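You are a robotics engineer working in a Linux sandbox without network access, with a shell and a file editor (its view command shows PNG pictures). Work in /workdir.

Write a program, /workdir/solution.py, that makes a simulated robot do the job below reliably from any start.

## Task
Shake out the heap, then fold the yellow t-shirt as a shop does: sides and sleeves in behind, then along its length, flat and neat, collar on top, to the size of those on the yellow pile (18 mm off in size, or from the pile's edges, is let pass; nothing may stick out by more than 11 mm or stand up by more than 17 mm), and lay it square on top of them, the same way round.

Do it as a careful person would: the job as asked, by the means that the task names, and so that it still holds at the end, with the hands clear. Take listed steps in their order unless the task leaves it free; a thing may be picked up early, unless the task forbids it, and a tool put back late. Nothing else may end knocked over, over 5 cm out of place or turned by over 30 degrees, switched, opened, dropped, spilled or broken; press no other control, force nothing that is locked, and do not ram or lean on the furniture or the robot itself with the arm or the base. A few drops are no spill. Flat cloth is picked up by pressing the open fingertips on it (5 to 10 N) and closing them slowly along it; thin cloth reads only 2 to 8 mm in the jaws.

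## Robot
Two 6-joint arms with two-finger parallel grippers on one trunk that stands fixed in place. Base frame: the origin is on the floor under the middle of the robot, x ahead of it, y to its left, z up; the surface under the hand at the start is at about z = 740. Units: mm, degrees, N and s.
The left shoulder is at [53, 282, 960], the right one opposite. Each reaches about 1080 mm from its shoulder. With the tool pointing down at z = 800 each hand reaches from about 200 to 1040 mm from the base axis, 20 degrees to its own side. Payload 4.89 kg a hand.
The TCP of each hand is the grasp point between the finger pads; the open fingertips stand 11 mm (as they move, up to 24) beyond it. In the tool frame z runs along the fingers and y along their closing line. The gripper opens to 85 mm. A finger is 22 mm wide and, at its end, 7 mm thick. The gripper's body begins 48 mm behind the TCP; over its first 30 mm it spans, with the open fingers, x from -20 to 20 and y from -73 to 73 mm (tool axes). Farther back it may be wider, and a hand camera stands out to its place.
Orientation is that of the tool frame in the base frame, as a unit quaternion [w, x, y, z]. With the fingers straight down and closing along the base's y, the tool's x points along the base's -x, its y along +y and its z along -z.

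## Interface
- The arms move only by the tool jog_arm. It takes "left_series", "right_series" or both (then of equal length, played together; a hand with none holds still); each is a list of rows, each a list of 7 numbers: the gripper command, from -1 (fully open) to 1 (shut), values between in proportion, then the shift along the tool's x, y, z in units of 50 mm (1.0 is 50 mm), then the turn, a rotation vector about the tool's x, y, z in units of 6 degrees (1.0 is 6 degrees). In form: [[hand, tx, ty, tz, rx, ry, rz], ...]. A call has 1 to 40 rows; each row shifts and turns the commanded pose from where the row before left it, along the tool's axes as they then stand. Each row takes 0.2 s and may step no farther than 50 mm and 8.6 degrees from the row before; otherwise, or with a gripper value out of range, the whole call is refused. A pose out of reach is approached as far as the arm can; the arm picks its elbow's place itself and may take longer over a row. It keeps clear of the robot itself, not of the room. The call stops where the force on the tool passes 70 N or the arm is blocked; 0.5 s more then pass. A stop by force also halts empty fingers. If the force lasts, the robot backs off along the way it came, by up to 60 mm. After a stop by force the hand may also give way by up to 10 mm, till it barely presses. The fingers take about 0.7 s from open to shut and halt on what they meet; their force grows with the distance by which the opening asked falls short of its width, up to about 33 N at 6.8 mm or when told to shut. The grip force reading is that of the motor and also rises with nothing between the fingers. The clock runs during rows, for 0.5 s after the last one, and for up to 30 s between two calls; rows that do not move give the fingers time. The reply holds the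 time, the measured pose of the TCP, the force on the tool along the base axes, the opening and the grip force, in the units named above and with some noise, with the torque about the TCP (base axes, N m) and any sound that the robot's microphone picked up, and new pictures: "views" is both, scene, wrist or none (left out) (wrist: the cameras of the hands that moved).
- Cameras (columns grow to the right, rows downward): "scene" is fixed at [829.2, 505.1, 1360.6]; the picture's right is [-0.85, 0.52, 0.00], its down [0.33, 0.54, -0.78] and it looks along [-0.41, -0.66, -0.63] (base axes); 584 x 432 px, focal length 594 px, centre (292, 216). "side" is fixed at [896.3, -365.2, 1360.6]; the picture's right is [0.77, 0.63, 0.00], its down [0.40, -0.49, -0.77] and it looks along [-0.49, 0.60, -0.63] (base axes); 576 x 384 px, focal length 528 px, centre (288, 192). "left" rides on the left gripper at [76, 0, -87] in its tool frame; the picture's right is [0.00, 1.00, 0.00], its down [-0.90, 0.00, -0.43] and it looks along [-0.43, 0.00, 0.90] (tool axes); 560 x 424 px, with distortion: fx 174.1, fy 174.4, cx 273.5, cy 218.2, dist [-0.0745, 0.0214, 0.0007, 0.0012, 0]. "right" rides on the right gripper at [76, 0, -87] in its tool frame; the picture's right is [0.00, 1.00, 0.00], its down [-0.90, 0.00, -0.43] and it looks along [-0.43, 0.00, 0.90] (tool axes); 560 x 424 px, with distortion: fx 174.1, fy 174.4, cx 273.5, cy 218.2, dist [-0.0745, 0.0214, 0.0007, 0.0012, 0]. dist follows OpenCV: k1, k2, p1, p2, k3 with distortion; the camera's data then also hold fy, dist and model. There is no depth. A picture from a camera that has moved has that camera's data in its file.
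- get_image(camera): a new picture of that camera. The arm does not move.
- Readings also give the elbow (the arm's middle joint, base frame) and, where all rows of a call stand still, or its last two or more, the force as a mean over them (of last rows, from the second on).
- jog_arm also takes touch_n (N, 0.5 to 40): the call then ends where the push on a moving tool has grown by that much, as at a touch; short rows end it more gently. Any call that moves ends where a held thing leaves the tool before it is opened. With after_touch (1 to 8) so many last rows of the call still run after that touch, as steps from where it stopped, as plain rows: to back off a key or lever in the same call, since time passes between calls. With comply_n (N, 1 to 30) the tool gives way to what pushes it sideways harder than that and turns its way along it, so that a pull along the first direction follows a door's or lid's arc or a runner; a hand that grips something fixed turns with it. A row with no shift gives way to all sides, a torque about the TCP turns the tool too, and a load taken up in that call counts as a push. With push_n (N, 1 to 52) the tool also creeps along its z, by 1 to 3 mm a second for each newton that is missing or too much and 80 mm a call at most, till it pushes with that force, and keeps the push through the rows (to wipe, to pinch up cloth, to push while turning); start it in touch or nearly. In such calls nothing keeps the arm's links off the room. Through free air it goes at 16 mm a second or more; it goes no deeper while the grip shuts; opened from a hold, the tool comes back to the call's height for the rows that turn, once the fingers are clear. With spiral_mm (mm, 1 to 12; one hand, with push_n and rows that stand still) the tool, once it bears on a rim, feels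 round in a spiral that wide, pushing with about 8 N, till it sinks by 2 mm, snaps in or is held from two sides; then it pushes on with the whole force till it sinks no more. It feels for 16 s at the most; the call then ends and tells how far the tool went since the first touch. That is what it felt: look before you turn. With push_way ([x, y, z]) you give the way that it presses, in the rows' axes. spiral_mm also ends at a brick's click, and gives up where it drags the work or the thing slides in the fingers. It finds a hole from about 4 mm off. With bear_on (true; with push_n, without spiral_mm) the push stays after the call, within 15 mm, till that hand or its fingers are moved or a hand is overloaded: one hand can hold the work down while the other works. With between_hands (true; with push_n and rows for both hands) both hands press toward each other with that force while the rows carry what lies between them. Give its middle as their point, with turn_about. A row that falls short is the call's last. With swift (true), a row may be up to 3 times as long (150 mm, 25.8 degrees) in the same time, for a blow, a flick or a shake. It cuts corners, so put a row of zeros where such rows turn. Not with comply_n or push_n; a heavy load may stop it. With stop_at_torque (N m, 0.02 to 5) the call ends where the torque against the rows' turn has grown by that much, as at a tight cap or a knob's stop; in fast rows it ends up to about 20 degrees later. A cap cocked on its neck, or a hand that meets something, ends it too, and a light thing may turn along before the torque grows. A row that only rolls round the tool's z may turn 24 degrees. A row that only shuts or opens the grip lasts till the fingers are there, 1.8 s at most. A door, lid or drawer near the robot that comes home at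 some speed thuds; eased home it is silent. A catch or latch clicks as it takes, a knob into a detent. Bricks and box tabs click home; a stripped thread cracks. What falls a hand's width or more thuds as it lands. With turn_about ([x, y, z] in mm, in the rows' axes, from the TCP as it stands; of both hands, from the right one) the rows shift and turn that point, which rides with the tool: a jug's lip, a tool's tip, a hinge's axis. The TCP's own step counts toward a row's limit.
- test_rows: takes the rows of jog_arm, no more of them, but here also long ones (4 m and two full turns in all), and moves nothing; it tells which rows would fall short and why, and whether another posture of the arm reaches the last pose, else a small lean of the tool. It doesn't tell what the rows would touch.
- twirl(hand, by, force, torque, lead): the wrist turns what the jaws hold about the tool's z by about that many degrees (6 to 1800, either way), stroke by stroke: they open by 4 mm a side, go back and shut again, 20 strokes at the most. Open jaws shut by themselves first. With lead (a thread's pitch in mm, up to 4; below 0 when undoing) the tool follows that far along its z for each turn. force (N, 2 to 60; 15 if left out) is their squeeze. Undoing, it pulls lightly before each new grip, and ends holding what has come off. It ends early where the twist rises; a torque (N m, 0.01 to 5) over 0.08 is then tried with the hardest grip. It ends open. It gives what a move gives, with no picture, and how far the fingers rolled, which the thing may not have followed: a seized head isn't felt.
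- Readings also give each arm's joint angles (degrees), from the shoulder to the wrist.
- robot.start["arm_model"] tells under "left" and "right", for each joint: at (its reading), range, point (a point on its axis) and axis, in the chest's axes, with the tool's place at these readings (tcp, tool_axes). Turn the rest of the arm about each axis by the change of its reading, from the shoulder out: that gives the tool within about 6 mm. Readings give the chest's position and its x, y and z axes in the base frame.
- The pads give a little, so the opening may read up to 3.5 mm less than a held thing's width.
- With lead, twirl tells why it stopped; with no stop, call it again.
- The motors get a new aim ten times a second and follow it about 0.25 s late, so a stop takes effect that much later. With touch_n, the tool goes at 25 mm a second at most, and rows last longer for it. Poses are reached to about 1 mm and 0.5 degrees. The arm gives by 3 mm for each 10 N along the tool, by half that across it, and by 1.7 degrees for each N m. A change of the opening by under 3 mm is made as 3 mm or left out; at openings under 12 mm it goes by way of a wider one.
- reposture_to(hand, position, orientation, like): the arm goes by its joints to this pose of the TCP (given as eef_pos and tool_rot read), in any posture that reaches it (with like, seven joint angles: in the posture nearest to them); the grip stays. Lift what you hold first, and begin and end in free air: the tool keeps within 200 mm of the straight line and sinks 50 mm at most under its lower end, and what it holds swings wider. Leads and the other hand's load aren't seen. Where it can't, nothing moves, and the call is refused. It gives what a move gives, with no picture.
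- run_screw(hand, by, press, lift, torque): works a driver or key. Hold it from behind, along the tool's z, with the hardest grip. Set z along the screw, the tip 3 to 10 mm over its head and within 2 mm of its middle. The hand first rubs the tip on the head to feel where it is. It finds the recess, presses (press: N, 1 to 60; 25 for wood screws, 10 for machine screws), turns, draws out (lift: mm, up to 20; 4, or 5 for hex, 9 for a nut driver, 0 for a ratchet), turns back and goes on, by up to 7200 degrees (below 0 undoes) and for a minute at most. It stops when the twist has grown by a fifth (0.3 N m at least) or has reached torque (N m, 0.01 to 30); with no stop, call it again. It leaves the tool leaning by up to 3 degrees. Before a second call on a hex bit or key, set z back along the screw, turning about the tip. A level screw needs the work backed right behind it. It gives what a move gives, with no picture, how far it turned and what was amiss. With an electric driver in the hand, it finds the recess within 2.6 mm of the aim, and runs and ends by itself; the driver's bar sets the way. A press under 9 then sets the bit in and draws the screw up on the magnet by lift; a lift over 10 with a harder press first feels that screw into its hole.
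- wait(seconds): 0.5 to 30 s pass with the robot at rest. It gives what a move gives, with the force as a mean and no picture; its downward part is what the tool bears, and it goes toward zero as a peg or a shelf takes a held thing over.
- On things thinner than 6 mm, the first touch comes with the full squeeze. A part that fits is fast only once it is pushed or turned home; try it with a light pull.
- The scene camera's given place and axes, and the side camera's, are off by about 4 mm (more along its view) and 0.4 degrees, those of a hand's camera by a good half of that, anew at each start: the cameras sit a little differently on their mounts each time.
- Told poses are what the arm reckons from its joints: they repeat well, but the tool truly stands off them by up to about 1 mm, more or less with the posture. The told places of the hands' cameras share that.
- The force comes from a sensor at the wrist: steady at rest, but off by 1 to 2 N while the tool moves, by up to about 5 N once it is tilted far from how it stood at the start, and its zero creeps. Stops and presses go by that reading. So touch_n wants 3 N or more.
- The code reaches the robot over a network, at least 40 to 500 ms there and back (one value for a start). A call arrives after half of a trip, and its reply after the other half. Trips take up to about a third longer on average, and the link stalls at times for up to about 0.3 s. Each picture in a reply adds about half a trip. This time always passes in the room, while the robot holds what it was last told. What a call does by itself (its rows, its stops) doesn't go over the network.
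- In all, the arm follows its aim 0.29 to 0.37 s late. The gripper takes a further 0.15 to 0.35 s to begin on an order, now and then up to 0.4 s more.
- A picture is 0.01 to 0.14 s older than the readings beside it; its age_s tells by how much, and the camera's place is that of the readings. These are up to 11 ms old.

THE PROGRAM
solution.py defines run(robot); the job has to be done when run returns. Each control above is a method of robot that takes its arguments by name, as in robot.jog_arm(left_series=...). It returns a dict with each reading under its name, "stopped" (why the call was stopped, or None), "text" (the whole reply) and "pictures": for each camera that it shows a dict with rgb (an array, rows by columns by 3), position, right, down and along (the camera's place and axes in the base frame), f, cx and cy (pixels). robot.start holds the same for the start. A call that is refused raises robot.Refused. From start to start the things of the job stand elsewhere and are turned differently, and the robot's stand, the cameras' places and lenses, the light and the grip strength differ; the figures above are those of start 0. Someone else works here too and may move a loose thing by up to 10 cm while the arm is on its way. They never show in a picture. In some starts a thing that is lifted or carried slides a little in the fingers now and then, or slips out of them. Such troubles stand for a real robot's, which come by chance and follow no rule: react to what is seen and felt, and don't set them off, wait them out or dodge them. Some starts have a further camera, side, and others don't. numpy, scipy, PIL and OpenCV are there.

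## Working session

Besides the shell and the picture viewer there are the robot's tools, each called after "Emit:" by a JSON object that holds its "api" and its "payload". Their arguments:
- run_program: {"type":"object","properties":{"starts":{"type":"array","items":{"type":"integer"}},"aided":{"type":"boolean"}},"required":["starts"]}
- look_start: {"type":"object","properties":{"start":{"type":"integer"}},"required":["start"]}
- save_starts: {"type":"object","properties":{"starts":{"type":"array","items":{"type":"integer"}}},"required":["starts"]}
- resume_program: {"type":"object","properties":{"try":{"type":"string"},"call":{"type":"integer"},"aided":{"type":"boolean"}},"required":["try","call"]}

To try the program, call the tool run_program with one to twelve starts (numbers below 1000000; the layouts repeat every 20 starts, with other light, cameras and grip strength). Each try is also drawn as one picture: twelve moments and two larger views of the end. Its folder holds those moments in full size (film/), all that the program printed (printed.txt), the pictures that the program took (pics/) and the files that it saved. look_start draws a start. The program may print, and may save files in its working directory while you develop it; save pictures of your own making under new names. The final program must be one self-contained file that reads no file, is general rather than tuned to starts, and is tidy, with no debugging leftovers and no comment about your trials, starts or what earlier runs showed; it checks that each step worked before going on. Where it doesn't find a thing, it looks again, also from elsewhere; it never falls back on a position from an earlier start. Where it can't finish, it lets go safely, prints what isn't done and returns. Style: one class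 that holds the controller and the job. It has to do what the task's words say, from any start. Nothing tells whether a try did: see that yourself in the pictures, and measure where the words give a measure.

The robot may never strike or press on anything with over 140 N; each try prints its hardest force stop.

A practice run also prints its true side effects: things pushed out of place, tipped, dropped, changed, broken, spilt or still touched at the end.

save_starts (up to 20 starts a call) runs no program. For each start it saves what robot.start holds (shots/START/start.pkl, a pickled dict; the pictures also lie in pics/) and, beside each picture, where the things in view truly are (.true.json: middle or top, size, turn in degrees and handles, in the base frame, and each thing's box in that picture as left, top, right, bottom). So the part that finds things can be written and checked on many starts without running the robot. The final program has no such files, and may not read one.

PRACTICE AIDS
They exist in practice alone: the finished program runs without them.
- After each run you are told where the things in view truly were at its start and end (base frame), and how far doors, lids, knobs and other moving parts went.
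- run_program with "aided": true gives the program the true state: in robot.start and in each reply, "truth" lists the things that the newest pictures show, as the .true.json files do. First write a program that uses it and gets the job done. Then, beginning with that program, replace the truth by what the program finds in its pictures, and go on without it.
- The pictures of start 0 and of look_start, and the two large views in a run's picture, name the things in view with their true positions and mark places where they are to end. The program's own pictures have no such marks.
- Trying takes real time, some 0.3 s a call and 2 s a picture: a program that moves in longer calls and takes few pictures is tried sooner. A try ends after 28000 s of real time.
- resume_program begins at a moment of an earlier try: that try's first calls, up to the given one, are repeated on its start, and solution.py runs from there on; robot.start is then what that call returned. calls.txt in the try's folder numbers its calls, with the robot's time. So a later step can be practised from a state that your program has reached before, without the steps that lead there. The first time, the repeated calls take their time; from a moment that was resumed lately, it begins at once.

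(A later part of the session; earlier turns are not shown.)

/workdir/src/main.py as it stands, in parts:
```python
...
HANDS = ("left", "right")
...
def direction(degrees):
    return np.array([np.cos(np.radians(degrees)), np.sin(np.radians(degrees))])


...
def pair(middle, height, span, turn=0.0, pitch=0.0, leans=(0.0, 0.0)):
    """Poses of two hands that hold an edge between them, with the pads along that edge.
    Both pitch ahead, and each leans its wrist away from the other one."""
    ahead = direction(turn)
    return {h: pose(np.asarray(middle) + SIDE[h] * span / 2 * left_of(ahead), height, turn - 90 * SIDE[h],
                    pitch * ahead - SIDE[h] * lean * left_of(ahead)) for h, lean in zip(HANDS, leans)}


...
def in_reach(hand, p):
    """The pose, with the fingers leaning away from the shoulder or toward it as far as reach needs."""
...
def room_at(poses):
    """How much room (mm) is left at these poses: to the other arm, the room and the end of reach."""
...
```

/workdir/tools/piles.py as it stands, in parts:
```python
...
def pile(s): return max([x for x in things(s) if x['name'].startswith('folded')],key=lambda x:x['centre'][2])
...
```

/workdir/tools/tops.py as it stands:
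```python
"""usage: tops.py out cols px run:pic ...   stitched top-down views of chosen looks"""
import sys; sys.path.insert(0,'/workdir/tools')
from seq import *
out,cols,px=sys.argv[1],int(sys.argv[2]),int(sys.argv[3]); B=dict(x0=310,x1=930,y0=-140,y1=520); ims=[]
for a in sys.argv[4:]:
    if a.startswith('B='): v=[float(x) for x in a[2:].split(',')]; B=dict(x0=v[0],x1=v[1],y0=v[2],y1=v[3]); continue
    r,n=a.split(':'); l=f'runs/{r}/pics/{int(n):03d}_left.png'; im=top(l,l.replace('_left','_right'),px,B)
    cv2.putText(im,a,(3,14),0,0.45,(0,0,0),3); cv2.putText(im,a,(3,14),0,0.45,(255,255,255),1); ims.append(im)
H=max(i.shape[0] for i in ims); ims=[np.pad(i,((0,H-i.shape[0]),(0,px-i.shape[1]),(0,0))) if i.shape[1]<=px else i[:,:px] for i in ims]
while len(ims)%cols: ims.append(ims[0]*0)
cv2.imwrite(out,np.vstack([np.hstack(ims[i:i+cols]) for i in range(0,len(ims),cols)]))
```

View /workdir/tmp/m.png

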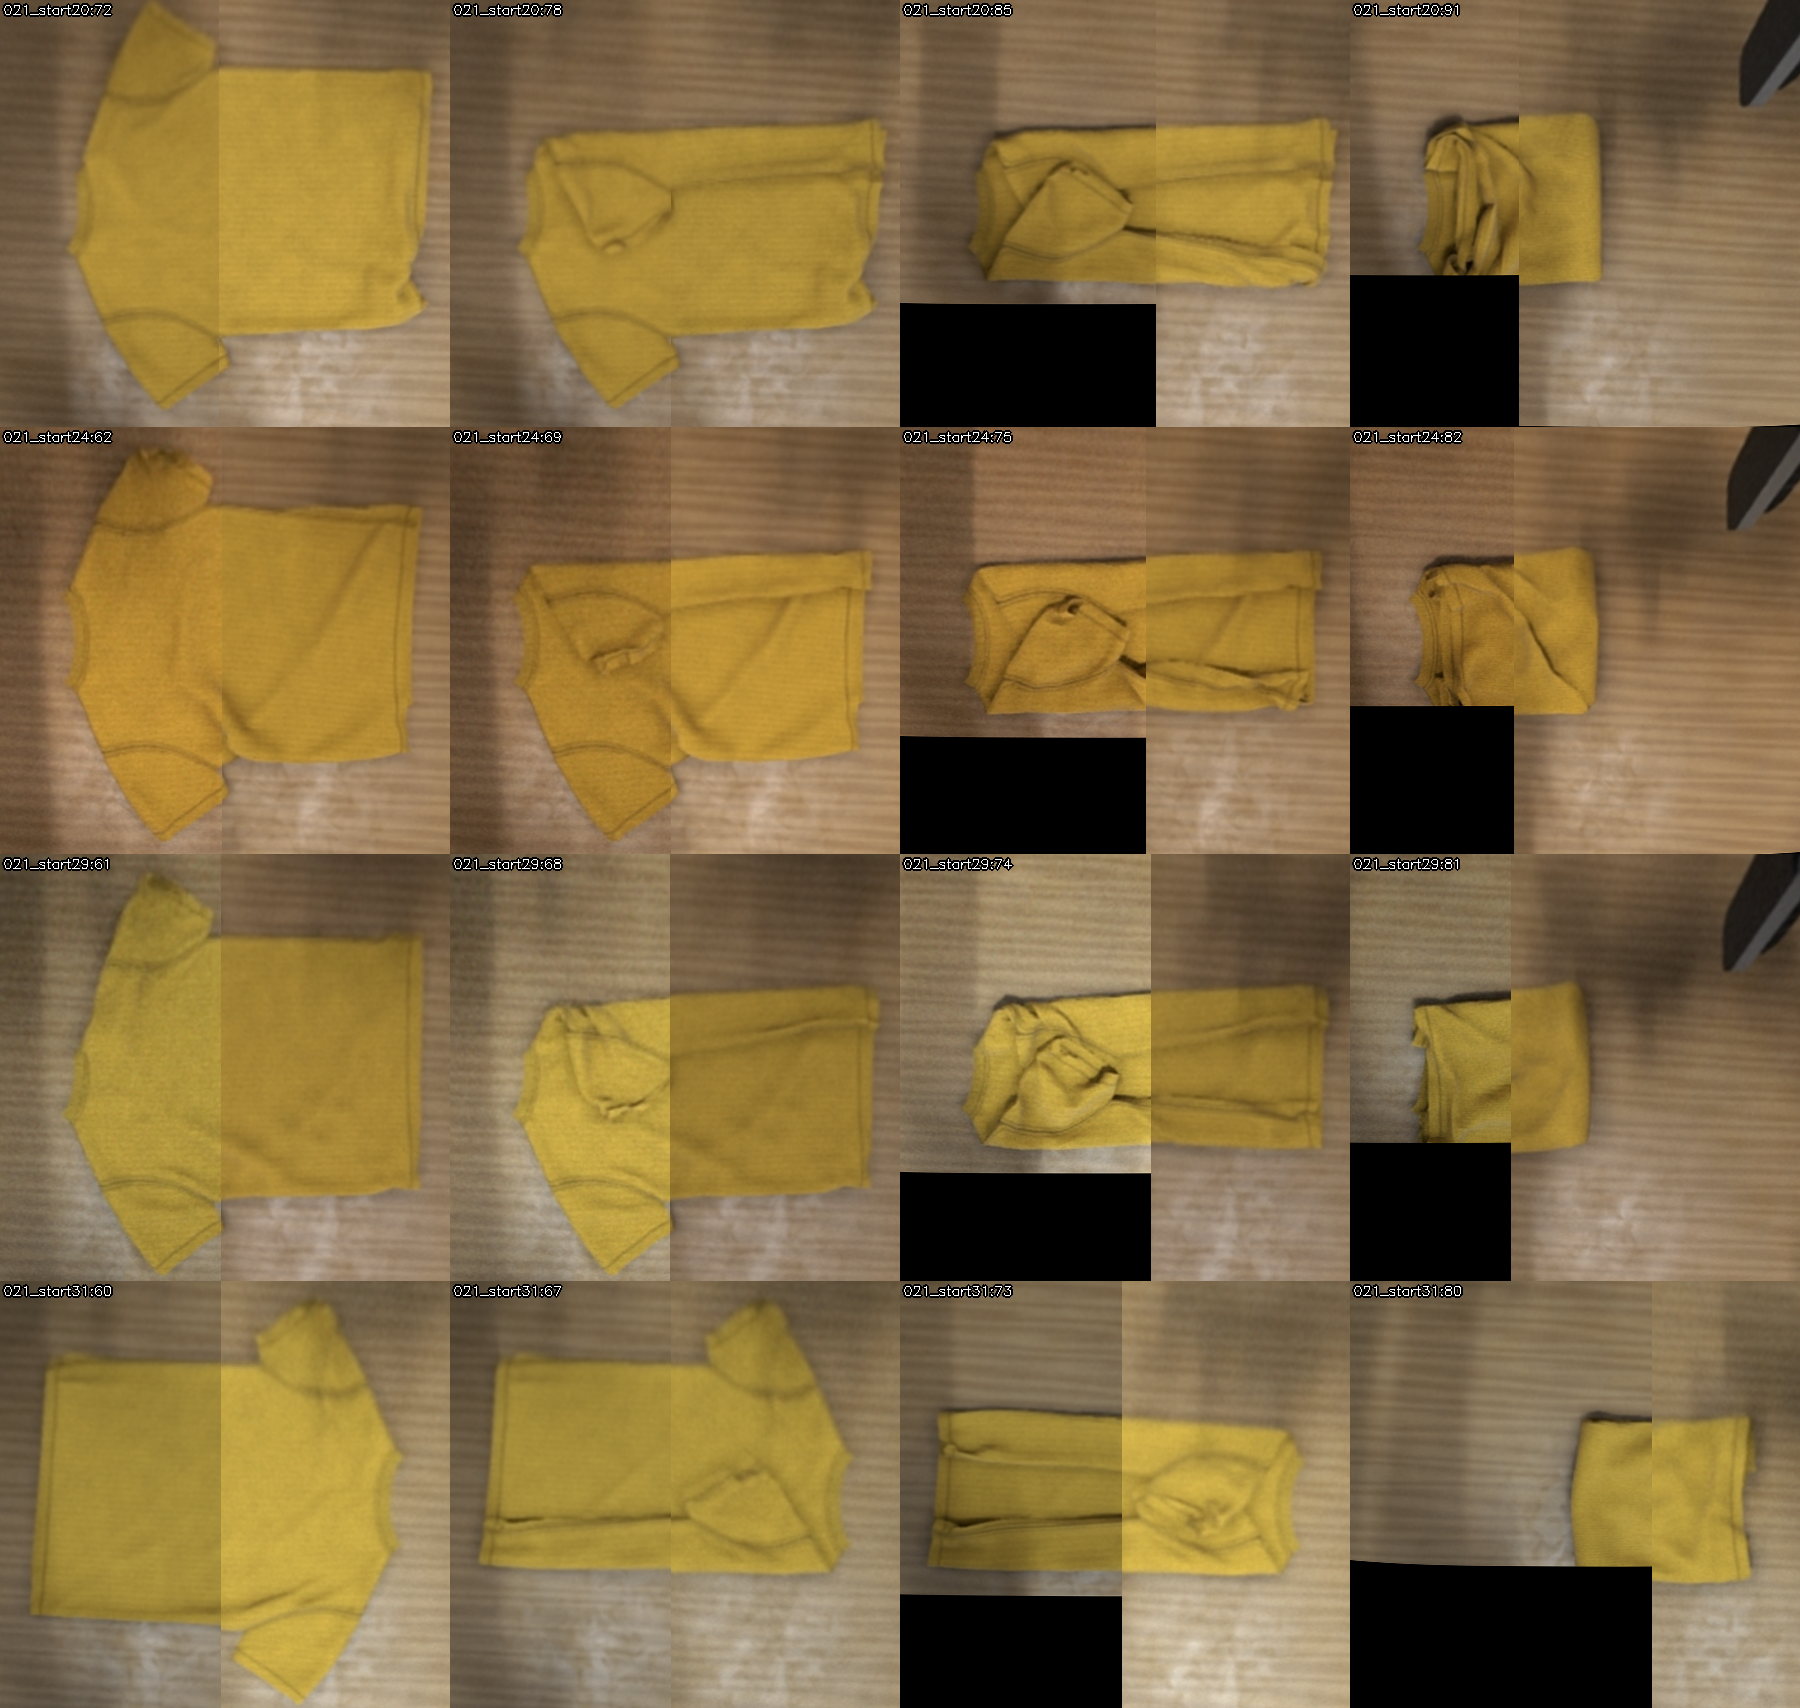

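```bash
cd /workdir && python3 tools/tops.py tmp/m.png 4 450 B=320,920,-130,520 021_start25:51 021_start25:61 021_start39:63 021_start39:74 021_start20:51 021_start20:61 021_start24:52 021_start24:62 021_start33:52 021_start33:63 021_start39:115 021_start39:125; for s in 25 39 20 24 33; do grep -A2 "> take_side" runs/021_start$s/log.txt | grep -E "pinch|stretch" | head -6 | cut -c1-120; echo; done
```

```text
[t=104 c29] < pinch None w 4.9 2.4 aim [515.0, 84.0, 2.0] [801.0, -70.0, 3.0] 
[t=110 c31] < stretch None w 4.5 2.4 aim [500.0, 361.0, 550.0] [500.0, 9.0, 550.0] 
[t=132 c37] < pinch None w 4.5 3.5 aim [386.0, 246.0, 2.0] [515.0, -77.0, 3.0] 
[t=137 c38] < stretch None w 4.5 2.1 aim [500.0, 359.0, 550.0] [500.0, 11.0, 550.0] 
[t=159 c44] < pinch None w 3.8 3.5 aim [381.0, 207.0, 2.0] [502.0, -51.0, 3.0] 
[t=167 c46] < stretch None w 3.5 3.5 aim [500.0, 361.0, 550.0] [500.0, 9.0, 550.0] 

[t=104 c29] < pinch None w 5.9 3.1 aim [778.0, 416.0, 2.0] [547.0, 187.0, 3.0] 
[t=109 c31] < stretch None w 5.6 3.1 aim [500.0, 361.0, 550.0] [500.0, 9.0, 550.0] 
[t=130 c37] < pinch None w 3.6 4.5 aim [401.0, 239.0, 3.0] [506.0, -38.0, 3.0] 
[t=136 c39] < stretch None w 3.6 4.5 aim [500.0, 361.0, 550.0] [500.0, 9.0, 550.0] 
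[t=158 c45] < pinch None w 3.9 3.1 aim [387.0, 217.0, 2.0] [500.0, -86.0, 2.0] 
[t=163 c47] < stretch None w 3.9 2.8 aim [500.0, 361.0, 550.0] [500.0, 9.0, 550.0] 

[t=100 c29] < pinch None w 5.1 5.1 aim [461.0, 84.0, 3.0] [780.0, -80.0, 4.0] 
[t=105 c30] < stretch None w 3.2 4.9 aim [500.0, 364.0, 550.0] [500.0, 6.0, 550.0] 
[t=127 c36] < pinch None w 1.9 2.4 aim [388.0, 231.0, 3.0] [524.0, -91.0, 3.0] 
[t=131 c37] < stretch None w 1.9 2.4 aim [500.0, 360.0, 550.0] [500.0, 10.0, 550.0] 
[t=154 c43] < pinch None w 2.7 2.4 aim [834.0, 271.0, 3.0] [772.0, -58.0, 3.0] 
[t=159 c45] < stretch None w 2.7 2.4 aim [500.0, 361.0, 550.0] [500.0, 9.0, 550.0] 

[t=104 c30] < pinch None w 3.2 6.4 aim [458.0, 82.0, 3.0] [783.0, -73.0, 3.0] 
[t=108 c31] < stretch None w 3.2 4.0 aim [500.0, 365.0, 550.0] [500.0, 5.0, 550.0] 
[t=130 c37] < pinch None w 4.0 2.0 aim [396.0, 237.0, 3.0] [539.0, -83.0, 2.0] 
[t=134 c38] < stretch None w 4.0 2.0 aim [500.0, 361.0, 550.0] [500.0, 9.0, 550.0] 

[t=119 c29] < pinch None w 4.0 4.8 aim [786.0, 484.0, 3.0] [510.0, 258.0, 3.0] 
[t=123 c30] < stretch None w 4.0 4.0 aim [500.0, 397.0, 550.0] [500.0, 41.0, 550.0] 
[t=147 c36] < pinch None w 4.0 4.4 aim [535.0, 453.0, 2.0] [396.0, 137.0, 2.0] 
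[t=153 c38] < stretch None w 4.0 4.4 aim [500.0, 395.0, 550.0] [500.0, 43.0, 550.0] 
[t=321 c77] < pinch None w 3.2 5.6 aim [775.0, 493.0, 5.0] [468.0, 295.0, 3.0] 
[t=325 c78] < stretch None w 3.2 4.0 aim [500.0, 402.0, 550.0] [500.0, 36.0, 550.0] 
```

View /workdir/tmp/m.png

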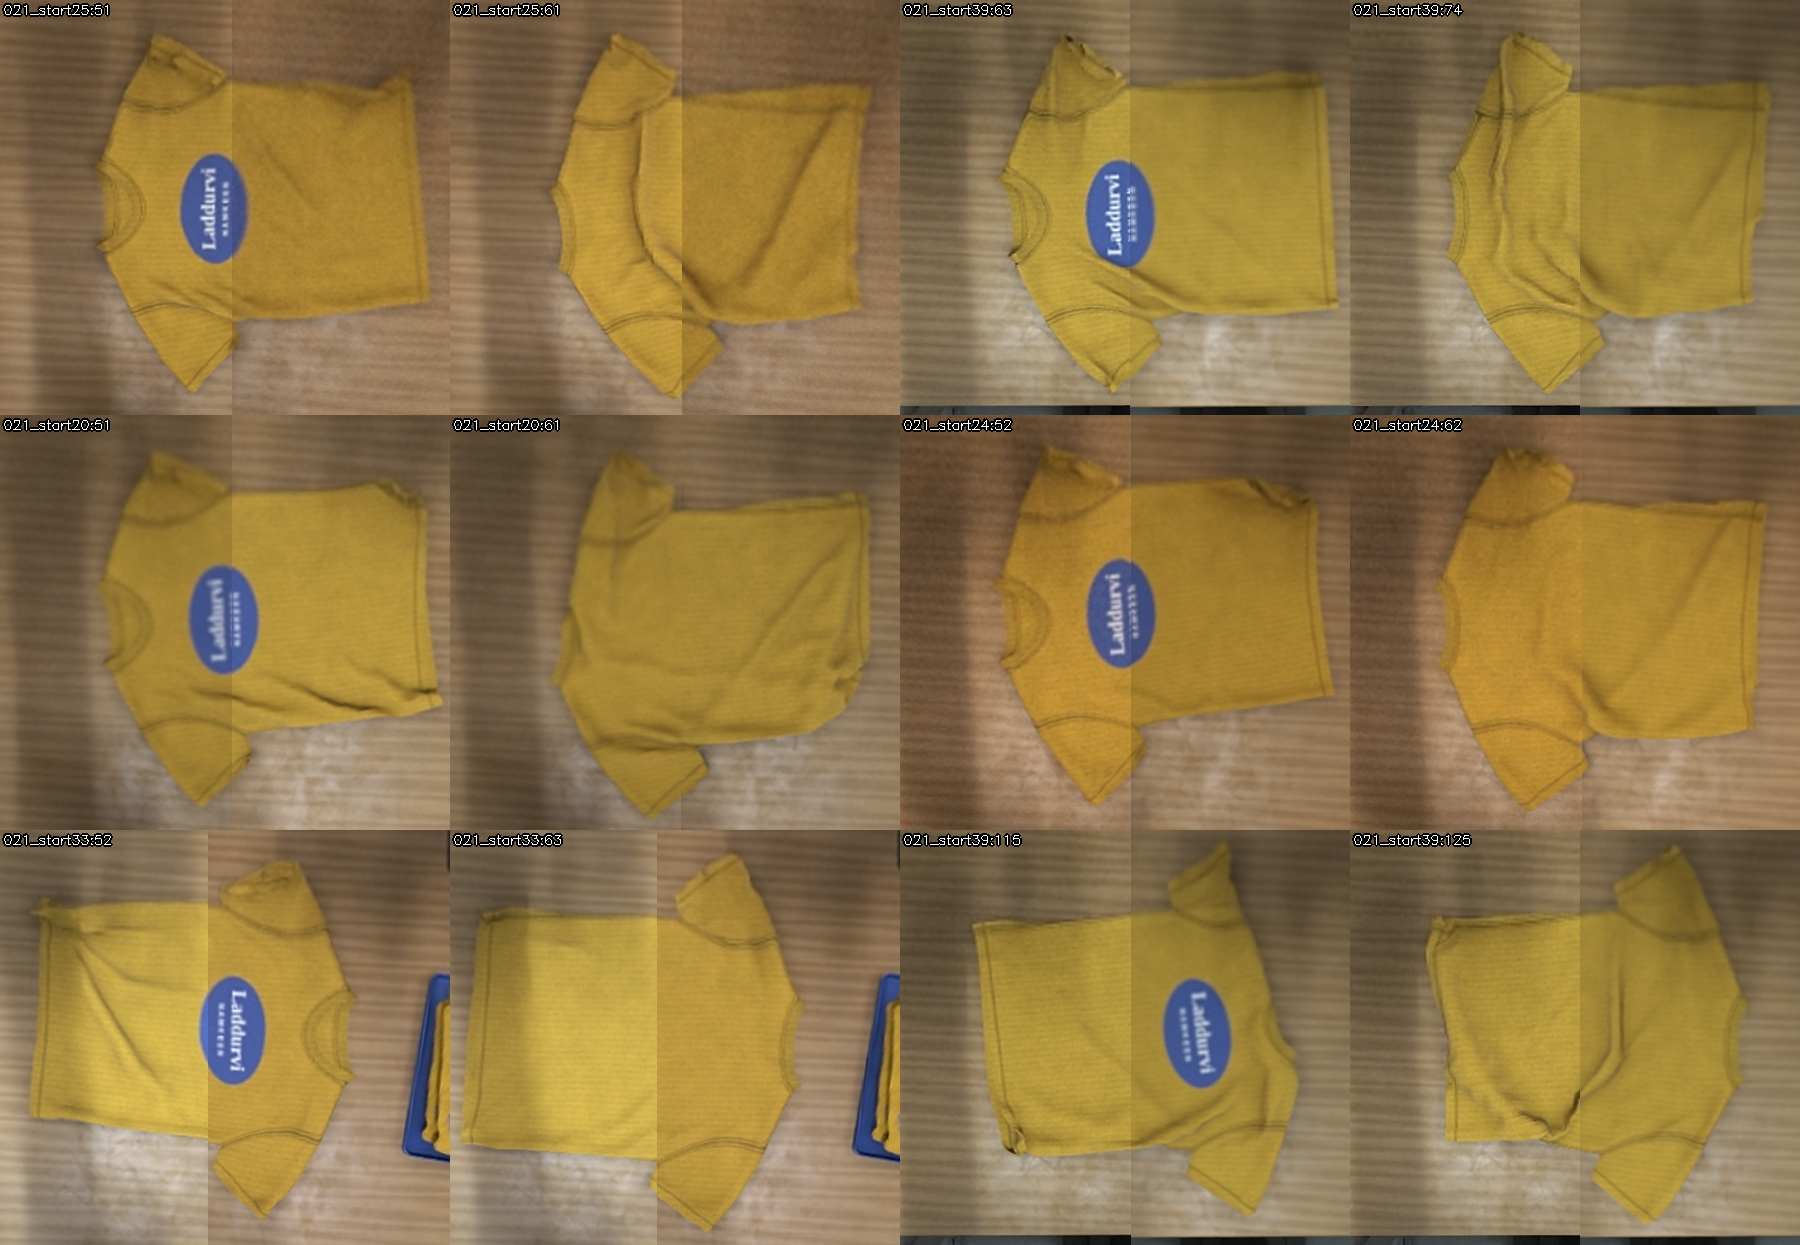

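```bash
cd /workdir && cat > tools/grips.py <<'EOF'
import re,sys,ast,numpy as np
for r in sys.argv[1:]:
    L=open(f'runs/{r}/log.txt').read().split('\n'); tr=None
    for i,l in enumerate(L):
        if '< find_shirt' in l and "{'own" in l: tr=ast.literal_eval(l[l.index("{'own"):])
        if '< find_body' in l: body=ast.literal_eval(l[l.index('{'):])
        if '> take_side' in l and '< pinch' in L[i+1] and 'scoop' in l:
            a=ast.literal_eval(l[l.index('[['):l.index(']]')+2]); c,s=np.array(a)
            m=re.search(r'w (\S+) (\S+) aim (\[.*?\]) (\[.*?\])',L[i+1]); W=[float(m[1]),float(m[2])]; A=np.array([ast.literal_eval(m[3]),ast.literal_eval(m[4])])
            m2=re.search(r'w (\S+) (\S+) aim',L[i+2]); W2=[float(m2[1]),float(m2[2])] if m2 else [0,0]
            k=np.linalg.norm(A[:,:2]-c,axis=1).argmin(); oc=np.array(tr['own_corners'])
            tc=oc[np.linalg.norm(oc[:2,:2]-c,axis=1).argmin()]; ts=oc[2+np.linalg.norm(oc[2:,:2]-s,axis=1).argmin()]
            up=np.array(body['up']); inw=np.array([-up[1],up[0]]); inw*=np.sign((np.array(body['hem'])-c)@inw)
            rel=lambda p,q:'(%3.0f,%3.0f)'%((p[:2]-q[:2])@inw,(p[:2]-q[:2])@up)
            nxt=[x for x in L[i:] if '< find_shirt' in x]; nf=[x for x in L[i:] if '< measure_flat {' in x]
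            if not nxt or not nf: continue
            t2=ast.literal_eval(nxt[0][nxt[0].index("{'own"):]); f=ast.literal_eval(nf[0][nf[0].index('{'):])
            print(r[-7:],'LR'[k],'flip' if "flip': True" in l else 'same','S' if "scoop': True" in l else '-','UP' if body['face_up'] else 'dn','seen-true',rel(c,tc),'z',tc[2]-740,'grip-true',rel(A[k],tc),'w',W[k],W2[k],'| sleeve',rel(A[1-k],ts),'w',W[1-k],W2[1-k],'| open',tr['lies_open'],'->',t2['lies_open'],'z',t2['top_z']-740,[int(v) for v in f['lengths']])
EOF
python3 tools/grips.py 021_start{20,22,23,24,25,26,29,31,33,36,38,39}
```

```text
start20 R flip S UP seen-true ( -0, -1) z 4.0 grip-true ( 21, 21) w 2.4 2.4 | sleeve ( 23, -9) w 1.9 1.9 | open 0.93 -> 0.88 z 33.0 [398, 431, 414]
start20 R same S dn seen-true ( -7,  3) z 9.0 grip-true ( 19, 21) w 2.4 2.4 | sleeve ( 25,-12) w 2.7 2.7 | open 0.88 -> 0.95 z 31.0 [456, 457, 460]
start22 L same S UP seen-true (-15,  2) z 19.0 grip-true ( 11, 20) w 3.1 3.1 | sleeve ( 16,-16) w 4.0 3.7 | open 0.88 -> 0.91 z 26.0 [471, 455, 402]
start22 L same S UP seen-true (  7,  6) z 2.0 grip-true ( 32, 25) w 4.7 4.3 | sleeve ( 31,-16) w 3.1 3.1 | open 0.91 -> 0.92 z 22.0 [473, 465, 417]
start22 L same S UP seen-true (-15, -2) z 2.0 grip-true (  9, 15) w 5.3 5.3 | sleeve ( 21,-23) w 3.7 3.7 | open 0.92 -> 0.91 z 23.0 [470, 455, 422]
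start22 L same S UP seen-true (-11, -2) z 3.0 grip-true ( 12, 16) w 4.3 4.3 | sleeve ( 26,-20) w 5.6 3.1 | open 0.91 -> 0.91 z 22.0 [471, 463, 429]
start23 L flip S dn seen-true (  0,  4) z 6.0 grip-true ( 24, 22) w 5.2 4.9 | sleeve ( 30, -8) w 2.9 2.0 | open 0.75 -> 0.93 z 27.0 [472, 465, 457]
start23 L flip S UP seen-true ( -7,  9) z 13.0 grip-true ( 17, 27) w 3.2 3.2 | sleeve ( 18,  4) w 4.3 4.3 | open 0.93 -> 0.93 z 30.0 [470, 451, 455]
start24 R flip S UP seen-true (  8,  1) z 2.0 grip-true ( 30, 21) w 2.0 2.0 | sleeve ( 36,-12) w 4.0 4.0 | open 0.91 -> 0.92 z 31.0 [445, 454, 465]
start25 R flip S UP seen-true (-20, -5) z 2.0 grip-true (  3, 15) w 3.5 2.1 | sleeve ( 27,-13) w 4.5 4.5 | open 0.9 -> 0.87 z 37.0 [421, 434, 469]
start25 R flip S dn seen-true (-50,-16) z 2.0 grip-true (-29,  2) w 3.5 3.5 | sleeve ( 35, -6) w 3.8 3.5 | open 0.87 -> 0.85 z 38.0 [401, 434, 459]
start25 R same - dn seen-true (-64,-15) z 11.0 grip-true (-48,  3) w 5.2 4.9 | sleeve ( 15,-17) w 3.5 3.1 | open 0.85 -> 0.87 z 32.0 [411, 444, 475]
start25 R same - dn seen-true (-56,-17) z 8.0 grip-true (-40,  1) w 4.9 4.9 | sleeve ( 23,-15) w 4.5 3.8 | open 0.87 -> 0.86 z 33.0 [380, 451, 424]
start26 R same S UP seen-true (  2, -5) z 12.0 grip-true ( 30, 13) w 5.7 5.1 | sleeve ( 11,-16) w 6.9 6.3 | open 0.86 -> 0.91 z 27.0 [408, 449, 459]
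start26 R same S UP seen-true (-11, -5) z 2.0 grip-true ( 15, 15) w 4.5 3.9 | sleeve ( 24,-18) w 2.7 2.7 | open 0.91 -> 0.92 z 30.0 [427, 449, 468]
start26 R same S UP seen-true ( -8,-13) z 5.0 grip-true ( 16,  9) w 5.1 4.8 | sleeve ( 30,-16) w 3.6 3.6 | open 0.92 -> 0.93 z 25.0 [428, 448, 468]
start26 R same S UP seen-true (-10,-11) z 4.0 grip-true ( 14,  5) w 4.5 4.5 | sleeve ( 34,-23) w 3.9 3.9 | open 0.93 -> 0.94 z 23.0 [429, 458, 470]
start26 R flip S dn seen-true (  6,  8) z 2.0 grip-true ( 31, 26) w 3.6 3.6 | sleeve ( 35,  6) w 4.5 3.6 | open 0.74 -> 0.94 z 28.0 [460, 456, 455]
start26 R flip S UP seen-true (  6,  3) z 2.0 grip-true ( 29, 23) w 2.7 2.4 | sleeve ( 28,-12) w 3.3 3.3 | open 0.94 -> 0.96 z 22.0 [462, 471, 472]
start29 R flip S UP seen-true ( -4,  3) z 20.0 grip-true ( 20, 21) w 2.9 2.9 | sleeve ( 21, -8) w 3.6 3.2 | open 0.9 -> 0.95 z 24.0 [452, 461, 467]
start31 L flip S UP seen-true ( -1,  4) z 2.0 grip-true ( 22, 22) w 4.7 2.9 | sleeve ( 25,-12) w 2.9 2.9 | open 0.89 -> 0.98 z 18.0 [477, 482, 486]
start33 L flip S UP seen-true ( -5,  7) z 2.0 grip-true ( 21, 25) w 4.0 4.0 | sleeve ( 28, -4) w 4.4 4.4 | open 0.9 -> 0.98 z 24.0 [470, 478, 482]
start33 L flip - UP seen-true ( -2,  3) z 2.0 grip-true ( 13, 19) w 3.6 3.6 | sleeve ( 21,-19) w 6.0 3.6 | open 0.88 -> 0.98 z 23.0 [477, 481, 479]
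start36 R same - UP seen-true (  1, -2) z 11.0 grip-true ( 13, 15) w 6.0 5.6 | sleeve ( 20,-29) w 7.2 4.0 | open 0.8 -> 0.88 z 35.0 [427, 438, 454]
start36 R same S UP seen-true (-13,  4) z 4.0 grip-true ( 14, 20) w 4.0 4.0 | sleeve ( 26,-27) w 4.8 4.4 | open 0.88 -> 0.9 z 26.0 [426, 443, 459]
start36 R same S UP seen-true (-16,  4) z 3.0 grip-true (  7, 20) w 4.0 4.0 | sleeve ( 30,-16) w 3.6 3.6 | open 0.9 -> 0.91 z 26.0 [423, 449, 461]
start36 R same S UP seen-true (-14,  0) z 2.0 grip-true (  8, 19) w 5.2 4.8 | sleeve ( 33,-17) w 4.4 4.4 | open 0.91 -> 0.91 z 24.0 [428, 447, 461]
start38 L flip S UP seen-true ( -1,  4) z 2.0 grip-true ( 22, 21) w 4.1 3.6 | sleeve ( 36,-10) w 2.4 2.4 | open 0.94 -> 0.94 z 31.0 [462, 469, 475]
start39 R flip S dn seen-true (-15, 10) z 2.0 grip-true ( 11, 28) w 4.5 4.5 | sleeve ( 34, -3) w 3.6 3.6 | open 0.85 -> 0.93 z 28.0 [461, 467, 471]
start39 R flip S UP seen-true (-12,  4) z 2.0 grip-true ( 11, 22) w 3.1 2.8 | sleeve ( 24, -0) w 3.9 3.9 | open 0.93 -> 0.88 z 34.0 [422, 447, 466]
start39 R same S dn seen-true (-33,  2) z 5.0 grip-true ( -7, 18) w 3.1 3.1 | sleeve ( 26, -6) w 2.8 2.8 | open 0.88 -> 0.9 z 33.0 [425, 450, 472]
start39 R flip S dn seen-true (-30,  6) z 3.0 grip-true ( -6, 24) w 3.9 3.9 | sleeve ( 33, -4) w 3.6 3.1 | open 0.9 -> 0.88 z 32.0 [422, 441, 463]
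start39 L flip S dn seen-true ( -1,  7) z 5.0 grip-true ( 24, 24) w 2.8 2.5 | sleeve ( 28, -8) w 2.8 2.5 | open 0.74 -> 0.87 z 30.0 [387, 435, 420]
start39 L flip S UP seen-true (  6, -5) z 20.0 grip-true ( 30, 12) w 3.9 3.6 | sleeve ( 35,-12) w 4.5 3.9 | open 0.87 -> 0.88 z 42.0 [458, 428, 418]
start39 L flip S dn seen-true (-28,  5) z 2.0 grip-true ( -7, 24) w 3.6 2.0 | sleeve ( 39, -0) w 2.0 2.0 | open 0.88 -> 0.86 z 42.0 [463, 440, 404]
start39 L flip S UP seen-true (-22, 12) z 2.0 grip-true (  1, 26) w 5.9 5.6 | sleeve ( 45,  1) w 2.8 2.8 | open 0.86 -> 0.88 z 28.0 [457, 456, 415]
```

```bash
cd /workdir && grep -E "c73\]|c64\]" runs/021_start22/log.txt | cut -c1-330; echo; sed -n '/c98\]/,/c104/p' runs/021_start36/log.txt | cut -c1-330; echo; sed -n '/c56\] > stack/,/c69/p' runs/021_start31/log.txt | cut -c1-400; grep -n "" runs/021_start31/calls.txt | sed -n 57,64p | cut -c1-250; echo; sed -n '/c47\] > fold/,/c54/p' runs/021_start33/log.txt | cut -c1-300;  grep -n "" runs/021_start33/calls.txt | sed -n 47,52p | cut -c1-250
```

```text
[t=240 c64] < find_shirt {} {'own_corners': [[784.0, 478.0, 742.0], [534.0, 415.0, 742.0], [375.0, 107.0, 748.0], [870.0, 97.0, 750.0]], 'neck': [635.0, 14.0, 742.0], 'top_z': 762.0, 'lies_open': 0.91, 'corners': [[476.0, 406.0, 744.0], [418.0, 66.0, 750.0], [870.0, 97.0, 750.0], [792.0, 481.0, 746.0]]}
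[t=240 c64] < find_body {'fit': 0.93, 'hem': [627.0, 463.0], 'up': [0.05, -1.0], 'face_up': True} 
[t=240 c64] < measure_flat {'collar': [636.0, 6.0], 'ahead': [-0.0, 1.0], 'lengths': [471.0, 463.0, 429.0], 'widths': [345.0, 334.0], 'slant': -0.23, 'sleeves': [8028.0, 4124.0]} 
[t=240 c64] < lies_ready False 
[t=240 c64] < find_sides [[None, [369.0, 112.0]], [[790.0, 484.0], [873.0, 119.0]]] 
[t=240 c64] > take_by_sleeves [[[None, [369.0, 112.0]], [[790.0, 484.0], [873.0, 119.0]]]] 
[t=278 c73] < find_shirt {} {'own_corners': [[423.0, 418.0, 743.0], [450.0, 92.0, 741.0], [776.0, -32.0, 746.0], [785.0, 473.0, 741.0]], 'neck': [696.0, 230.0, 743.0], 'top_z': 767.0, 'lies_open': 0.77, 'corners': [[423.0, 418.0, 743.0], [446.0, 72.0, 748.0], [781.0, -41.0, 750.0], [788.0, 479.0, 752.0]]}
[t=278 c73] < find_body {'fit': 0.89, 'hem': [421.0, 245.0], 'up': [1.0, -0.05], 'face_up': True} 
[t=278 c73] < measure_flat {'collar': [792.0, 219.0], 'ahead': [-1.0, 0.08], 'lengths': [380.0, 365.0, 356.0], 'widths': [345.0, 344.0], 'slant': 1.72, 'sleeves': [4140.0, 4532.0]} 
[t=278 c73] < lies_ready False 
[t=278 c73] < find_sides [[None, [777.0, -35.0]], [[429.0, 412.0], [779.0, 477.0]]] 
[t=278 c73] > take_side [[429.0, 412.0], [779.0, 477.0]] {'flip': True, 'scoop': True}
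[t=278 c73] > take_side [[429.0, 412.0], [779.0, 477.0]] {'flip': False, 'scoop': True}
[t=278 c73] > take_by_far_corners [] 

[t=347 c98] < find_shirt {} {'own_corners': [[543.0, -29.0, 742.0], [784.0, -82.0, 742.0], [874.0, 294.0, 749.0], [356.0, 217.0, 747.0]], 'neck': [603.0, 353.0, 742.0], 'top_z': 764.0, 'lies_open': 0.91, 'corners': [[484.0, -60.0, 746.0], [791.0, -91.0, 742.0], [874.0, 294.0, 749.0], [408.0, 268.0, 750.0]]}
[t=347 c98] < find_body {'fit': 0.95, 'hem': [651.0, -93.0], 'up': [-0.05, 1.0], 'face_up': True} 
[t=347 c98] < measure_flat {'collar': [606.0, 357.0], 'ahead': [0.11, -0.99], 'lengths': [428.0, 447.0, 461.0], 'widths': [351.0, 347.0], 'slant': -1.27, 'sleeves': [6940.0, 7672.0]} 
[t=347 c98] < lies_ready False 
[t=347 c98] < find_sides [[None, [353.0, 208.0]], [[798.0, -81.0], [869.0, 278.0]]] 
[t=347 c98] > take_by_sleeves [[[None, [353.0, 208.0]], [[798.0, -81.0], [869.0, 278.0]]]] 
[t=362 c100] < pinch None w 3.6 5.2 aim [849.0, 271.0, 2.0] [373.0, 209.0, 5.0] 
   STOP c101 None ['right hand out of reach, approached as far as the arm can: row 4 (row 4: the arm would meet the other arm; short by 4.0 mm and 1.0 degrees)'] [-0.3, 0.1, -0.6] [0.1, 0.3, -0.9]
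[t=364 c101] > let_go [] 
[t=374 c104] < find_shirt {} {'own_corners': [[610.0, 47.0, 742.0], [765.0, 261.0, 742.0], [730.0, 456.0, 753.0], [732.0, -75.0, 756.0]], 'neck': [641.0, 190.0, 750.0], 'top_z': 774.0, 'lies_open': 0.44, 'corners': [[527.0, 13.0, 748.0], [743.0, -78.0, 754.0], [746.0, 460.0, 751.0], [610.0, 370.0, 748.0]]}

[t=194 c56] > stack [] 
[t=203 c58] < pinch None w 7.6 6.8 aim [536.0, 146.0, 9.0] [687.0, 139.0, 8.0] 
   STOP c62 stopped in row 5 (left hand): the arm was blocked (arm near the other arm); the commanded pose is now the measured one ['left hand out of reach, approached as far as the arm can: row 4 (row 4: the arm would meet the other arm; short by 6.0 mm and 0.0 degrees)'] [-1.4, 0.2, 0.9] [-0.7, 1.2, 1.0]
[t=218 c62] > let_go [] 
[t=224 c64] < find_shirt {} {'own_corners': [[495.0, -258.0, 791.0], [521.0, -402.0, 789.0], [428.0, -316.0, 800.0], [434.0, -384.0, 798.0]], 'neck': [515.0, -320.0, 787.0], 'top_z': 823.0, 'lies_open': 0.26, 'corners': [[281.0, -282.0, 808.0], [328.0, -462.0, 815.0], [533.0, -422.0, 794.0], [489.0, -232.0, 804.0]]}
[t=224 c64] < find_body {'fit': 0.14, 'hem': [310.0, -442.0], 'up': [0.74, 0.67], 'face_up': False} 
[t=224 c64] > take_by_far_corners [] 
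[t=234 c67] > let_go [] 
[t=239 c69] < find_shirt {} {'own_corners': [[489.0, -253.0, 790.0], [525.0, -392.0, 788.0], [426.0, -315.0, 800.0], [436.0, -383.0, 797.0]], 'neck': [517.0, -317.0, 787.0], 'top_z': 825.0, 'lies_open': 0.26, 'corners': [[278.0, -291.0, 811.0], [333.0, -469.0, 810.0], [537.0, -418.0, 789.0], [484.0, -232.0, 804.0]]}
57:57 200.4 s jog_arm
58:58 202.7 s jog_arm
59:59 208.1 s jog_arm
60:60 211.6 s jog_arm
61:61 215.4 s jog_arm
62:62 218.3 s jog_arm
63:63 219.6 s jog_arm
64:64 223.9 s jog_arm

[t=188 c47] > fold_side [-1] 
[t=196 c49] < pinch None w 2.8 1.2 aim [777.0, 455.0, 2.0] [855.0, 116.0, 4.0] 
[t=200 c50] > let_go [] 
[t=214 c54] < find_shirt {} {'own_corners': [[528.0, 291.0, 742.0], [734.0, 224.0, 749.0], [669.0, 200.0, 751.0], [660.0, 127.0, 750.0]], 'neck': [612.0, 28.0, 742.0], 'top_z': 809.0, 'lies_open': 0.29, 'corners': [[517.0, 46.0, 755.0], [671.0, 13.0, 745.0], [740.0, 224.0, 742.0], [521.0, 298.0, 742
47:47 187.6 s jog_arm
48:48 192.3 s jog_arm
49:49 195.6 s jog_arm
50:50 200.1 s jog_arm
51:51 202.4 s jog_arm
52:52 207.8 s jog_arm
```

View /workdir/runs/021_start31/film.png

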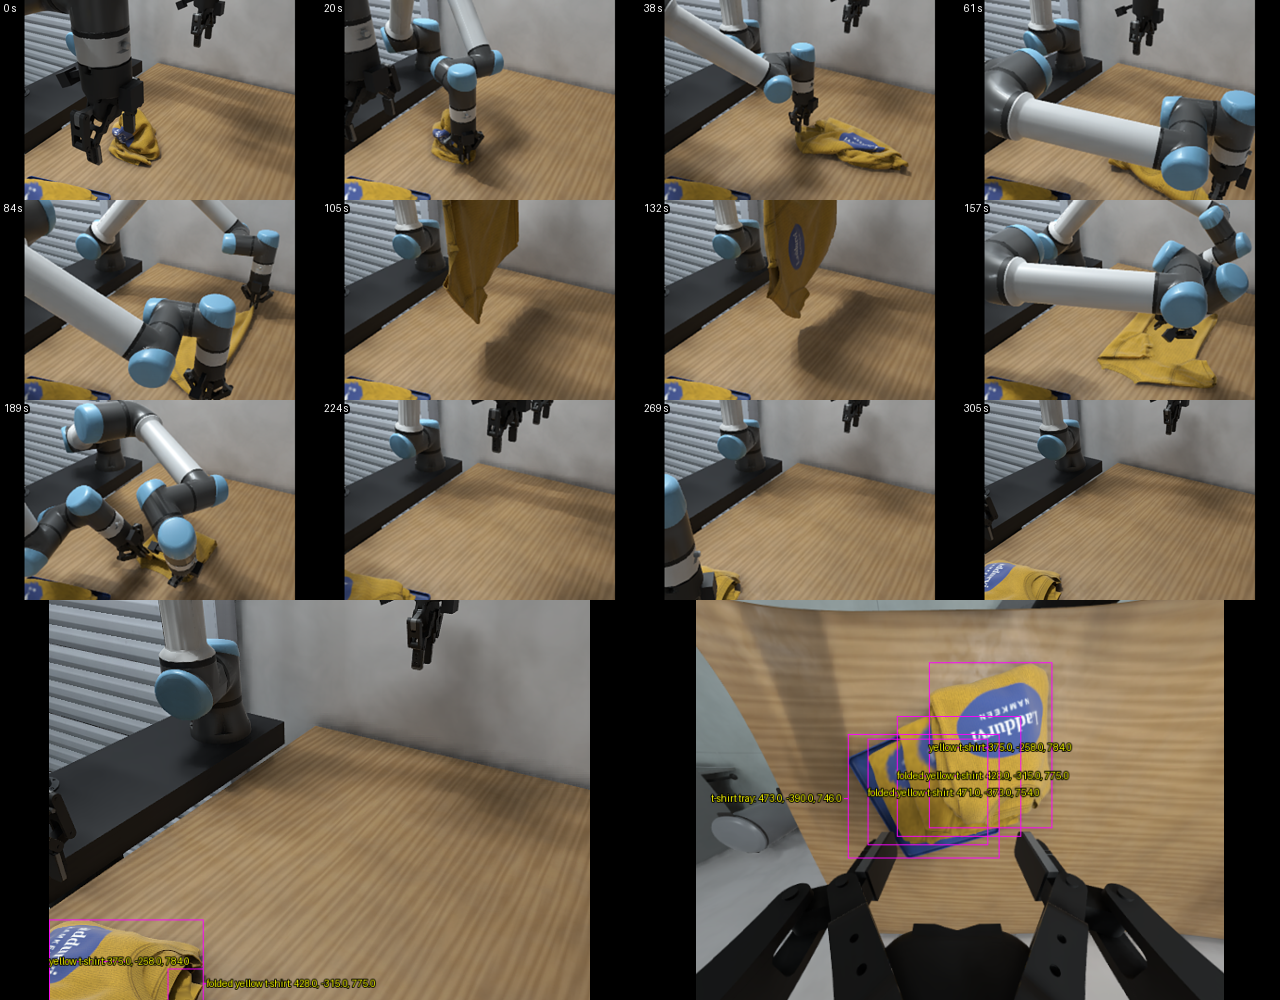

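```bash
cd /workdir && cat tools/piles.py; cat > tools/pileroom.py <<'EOF'
import sys; sys.path.insert(0,'/workdir/tools'); sys.path.insert(0,'/workdir/src')
from main import *
from piles import pile
def R(P): return room_at({h:in_reach(h,P[h]) for h in HANDS})
for s in range(20):
    p=pile(s); c=np.array(p['centre'][:2]); t=p['yaw']+90; way=direction(t); out=[]
    for pitch,ll,lr in ((25,0,0),(25,15,0),(25,25,0),(15,25,0),(0,25,0),(0,0,0),(10,25,10),(10,35,0),(25,35,-10),(10,25,-12)):
        out.append(min(R(pair(c+(-110+a)*way,up,span,t,pitch*k,(ll,lr))) for a,up,k,span in ((225,300,.6,150),(160,203,.6,150),(50,98,.8,150),(0,60,1,150),(-8,68,1,240),(-8,150,1,260))))
    print(s,c,round(t),np.round(out).astype(int))
EOF
python3 tools/pileroom.py
```

```text
import sys; sys.path.insert(0,'/workdir/tools')
from kin import *
import json,glob
def things(s):
    allt=[]
    for f in glob.glob(f'/workdir/shots/{s}/pics/*.true.json'):
        t=json.load(open(f)); allt+= t if isinstance(t,list) else t['things']
    return allt
def pile(s): return max([x for x in things(s) if x['name'].startswith('folded')],key=lambda x:x['centre'][2])
if __name__=='__main__':
  for s in range(20):
    p=pile(s); a=np.radians(p['yaw']+90); A=np.array([np.cos(a),np.sin(a)]); B=np.array([-A[1],A[0]])
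    q=np.array(p['centre'][:2])+92*A+78*B
    d=q-[60,420]; az=np.degrees(np.arctan2(d[1],d[0]))
    t1=next(t for t in range(0,80,2) if links('left',np.r_[q,815],tool(az,t))[0]<808)
    t2=next((t for t in range(0,80,2) if links('left',np.r_[q,815],tool(np.degrees(a),t))[0]<808),99)
    t3=next((t for t in range(0,80,2) if links('left',np.r_[q,815],tool(np.degrees(a)-90,t))[0]<808),99)
    print(s,p['centre'],p['yaw']+90,q.round(),round(np.hypot(*d)),'radial tilt',t1,'fwd',t2,'side',t3)
0 [ 453. -319.] -12 [10 70 78 81 84 41 88 87 74 72]
1 [ 464. -292.] -24 [ 8 59 76 81 84 39 86 88 77 74]
2 [ 607. -213.] -20 [46 79 84 84 41 39 52 90 82 52]
3 [ 592. -295.] -21 [39 40 54 39 40 39 40 40 82 40]
4 [ 564. -412.] 7 [-2 40 55 67 40 16 45 90 79 45]
5 [ 536. -289.] 10 [13 71 84 84 84 32 90 90 82 74]
6 [ 562. -319.] 21 [-8 33 47 84 84 10 90 90 66 53]
7 [ 487. -304.] -15 [22 68 79 82 84 39 88 89 77 74]
8 [ 561. -363.] 25 [-28 -11   0  45  84  -7  66  81  14  33]
9 [ 512. -320.] -12 [26 76 81 83 81 40 90 90 79 74]
10 [ 588. -332.] 20 [-5 48 66 84 84 11 90 90 80 54]
11 [ 436. -336.] 16 [-85 -84 -63   7  20  -1  15  20  -8   8]
12 [ 509. -353.] 13 [-20   3  20  59  84  12  63  71  49  55]
13 [ 562. -200.] -8 [46 79 84 84 84 41 90 90 82 74]
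14 [ 555. -209.] -23 [46 79 84 84 61 39 90 90 82 74]
15 [ 457. -290.] 2 [ 3 70 83 83 84 38 90 89 79 74]
16 [ 598. -388.] -12 [40 39 40 39 39 40 40 40 40 40]
17 [ 465. -268.] 7 [ 3 70 83 84 84 37 90 89 81 74]
18 [ 517. -237.] 10 [23 78 84 84 84 40 90 90 81 74]
19 [ 618. -325.] -12 [40 40 40 40 40 41 40 40 82 40]
```

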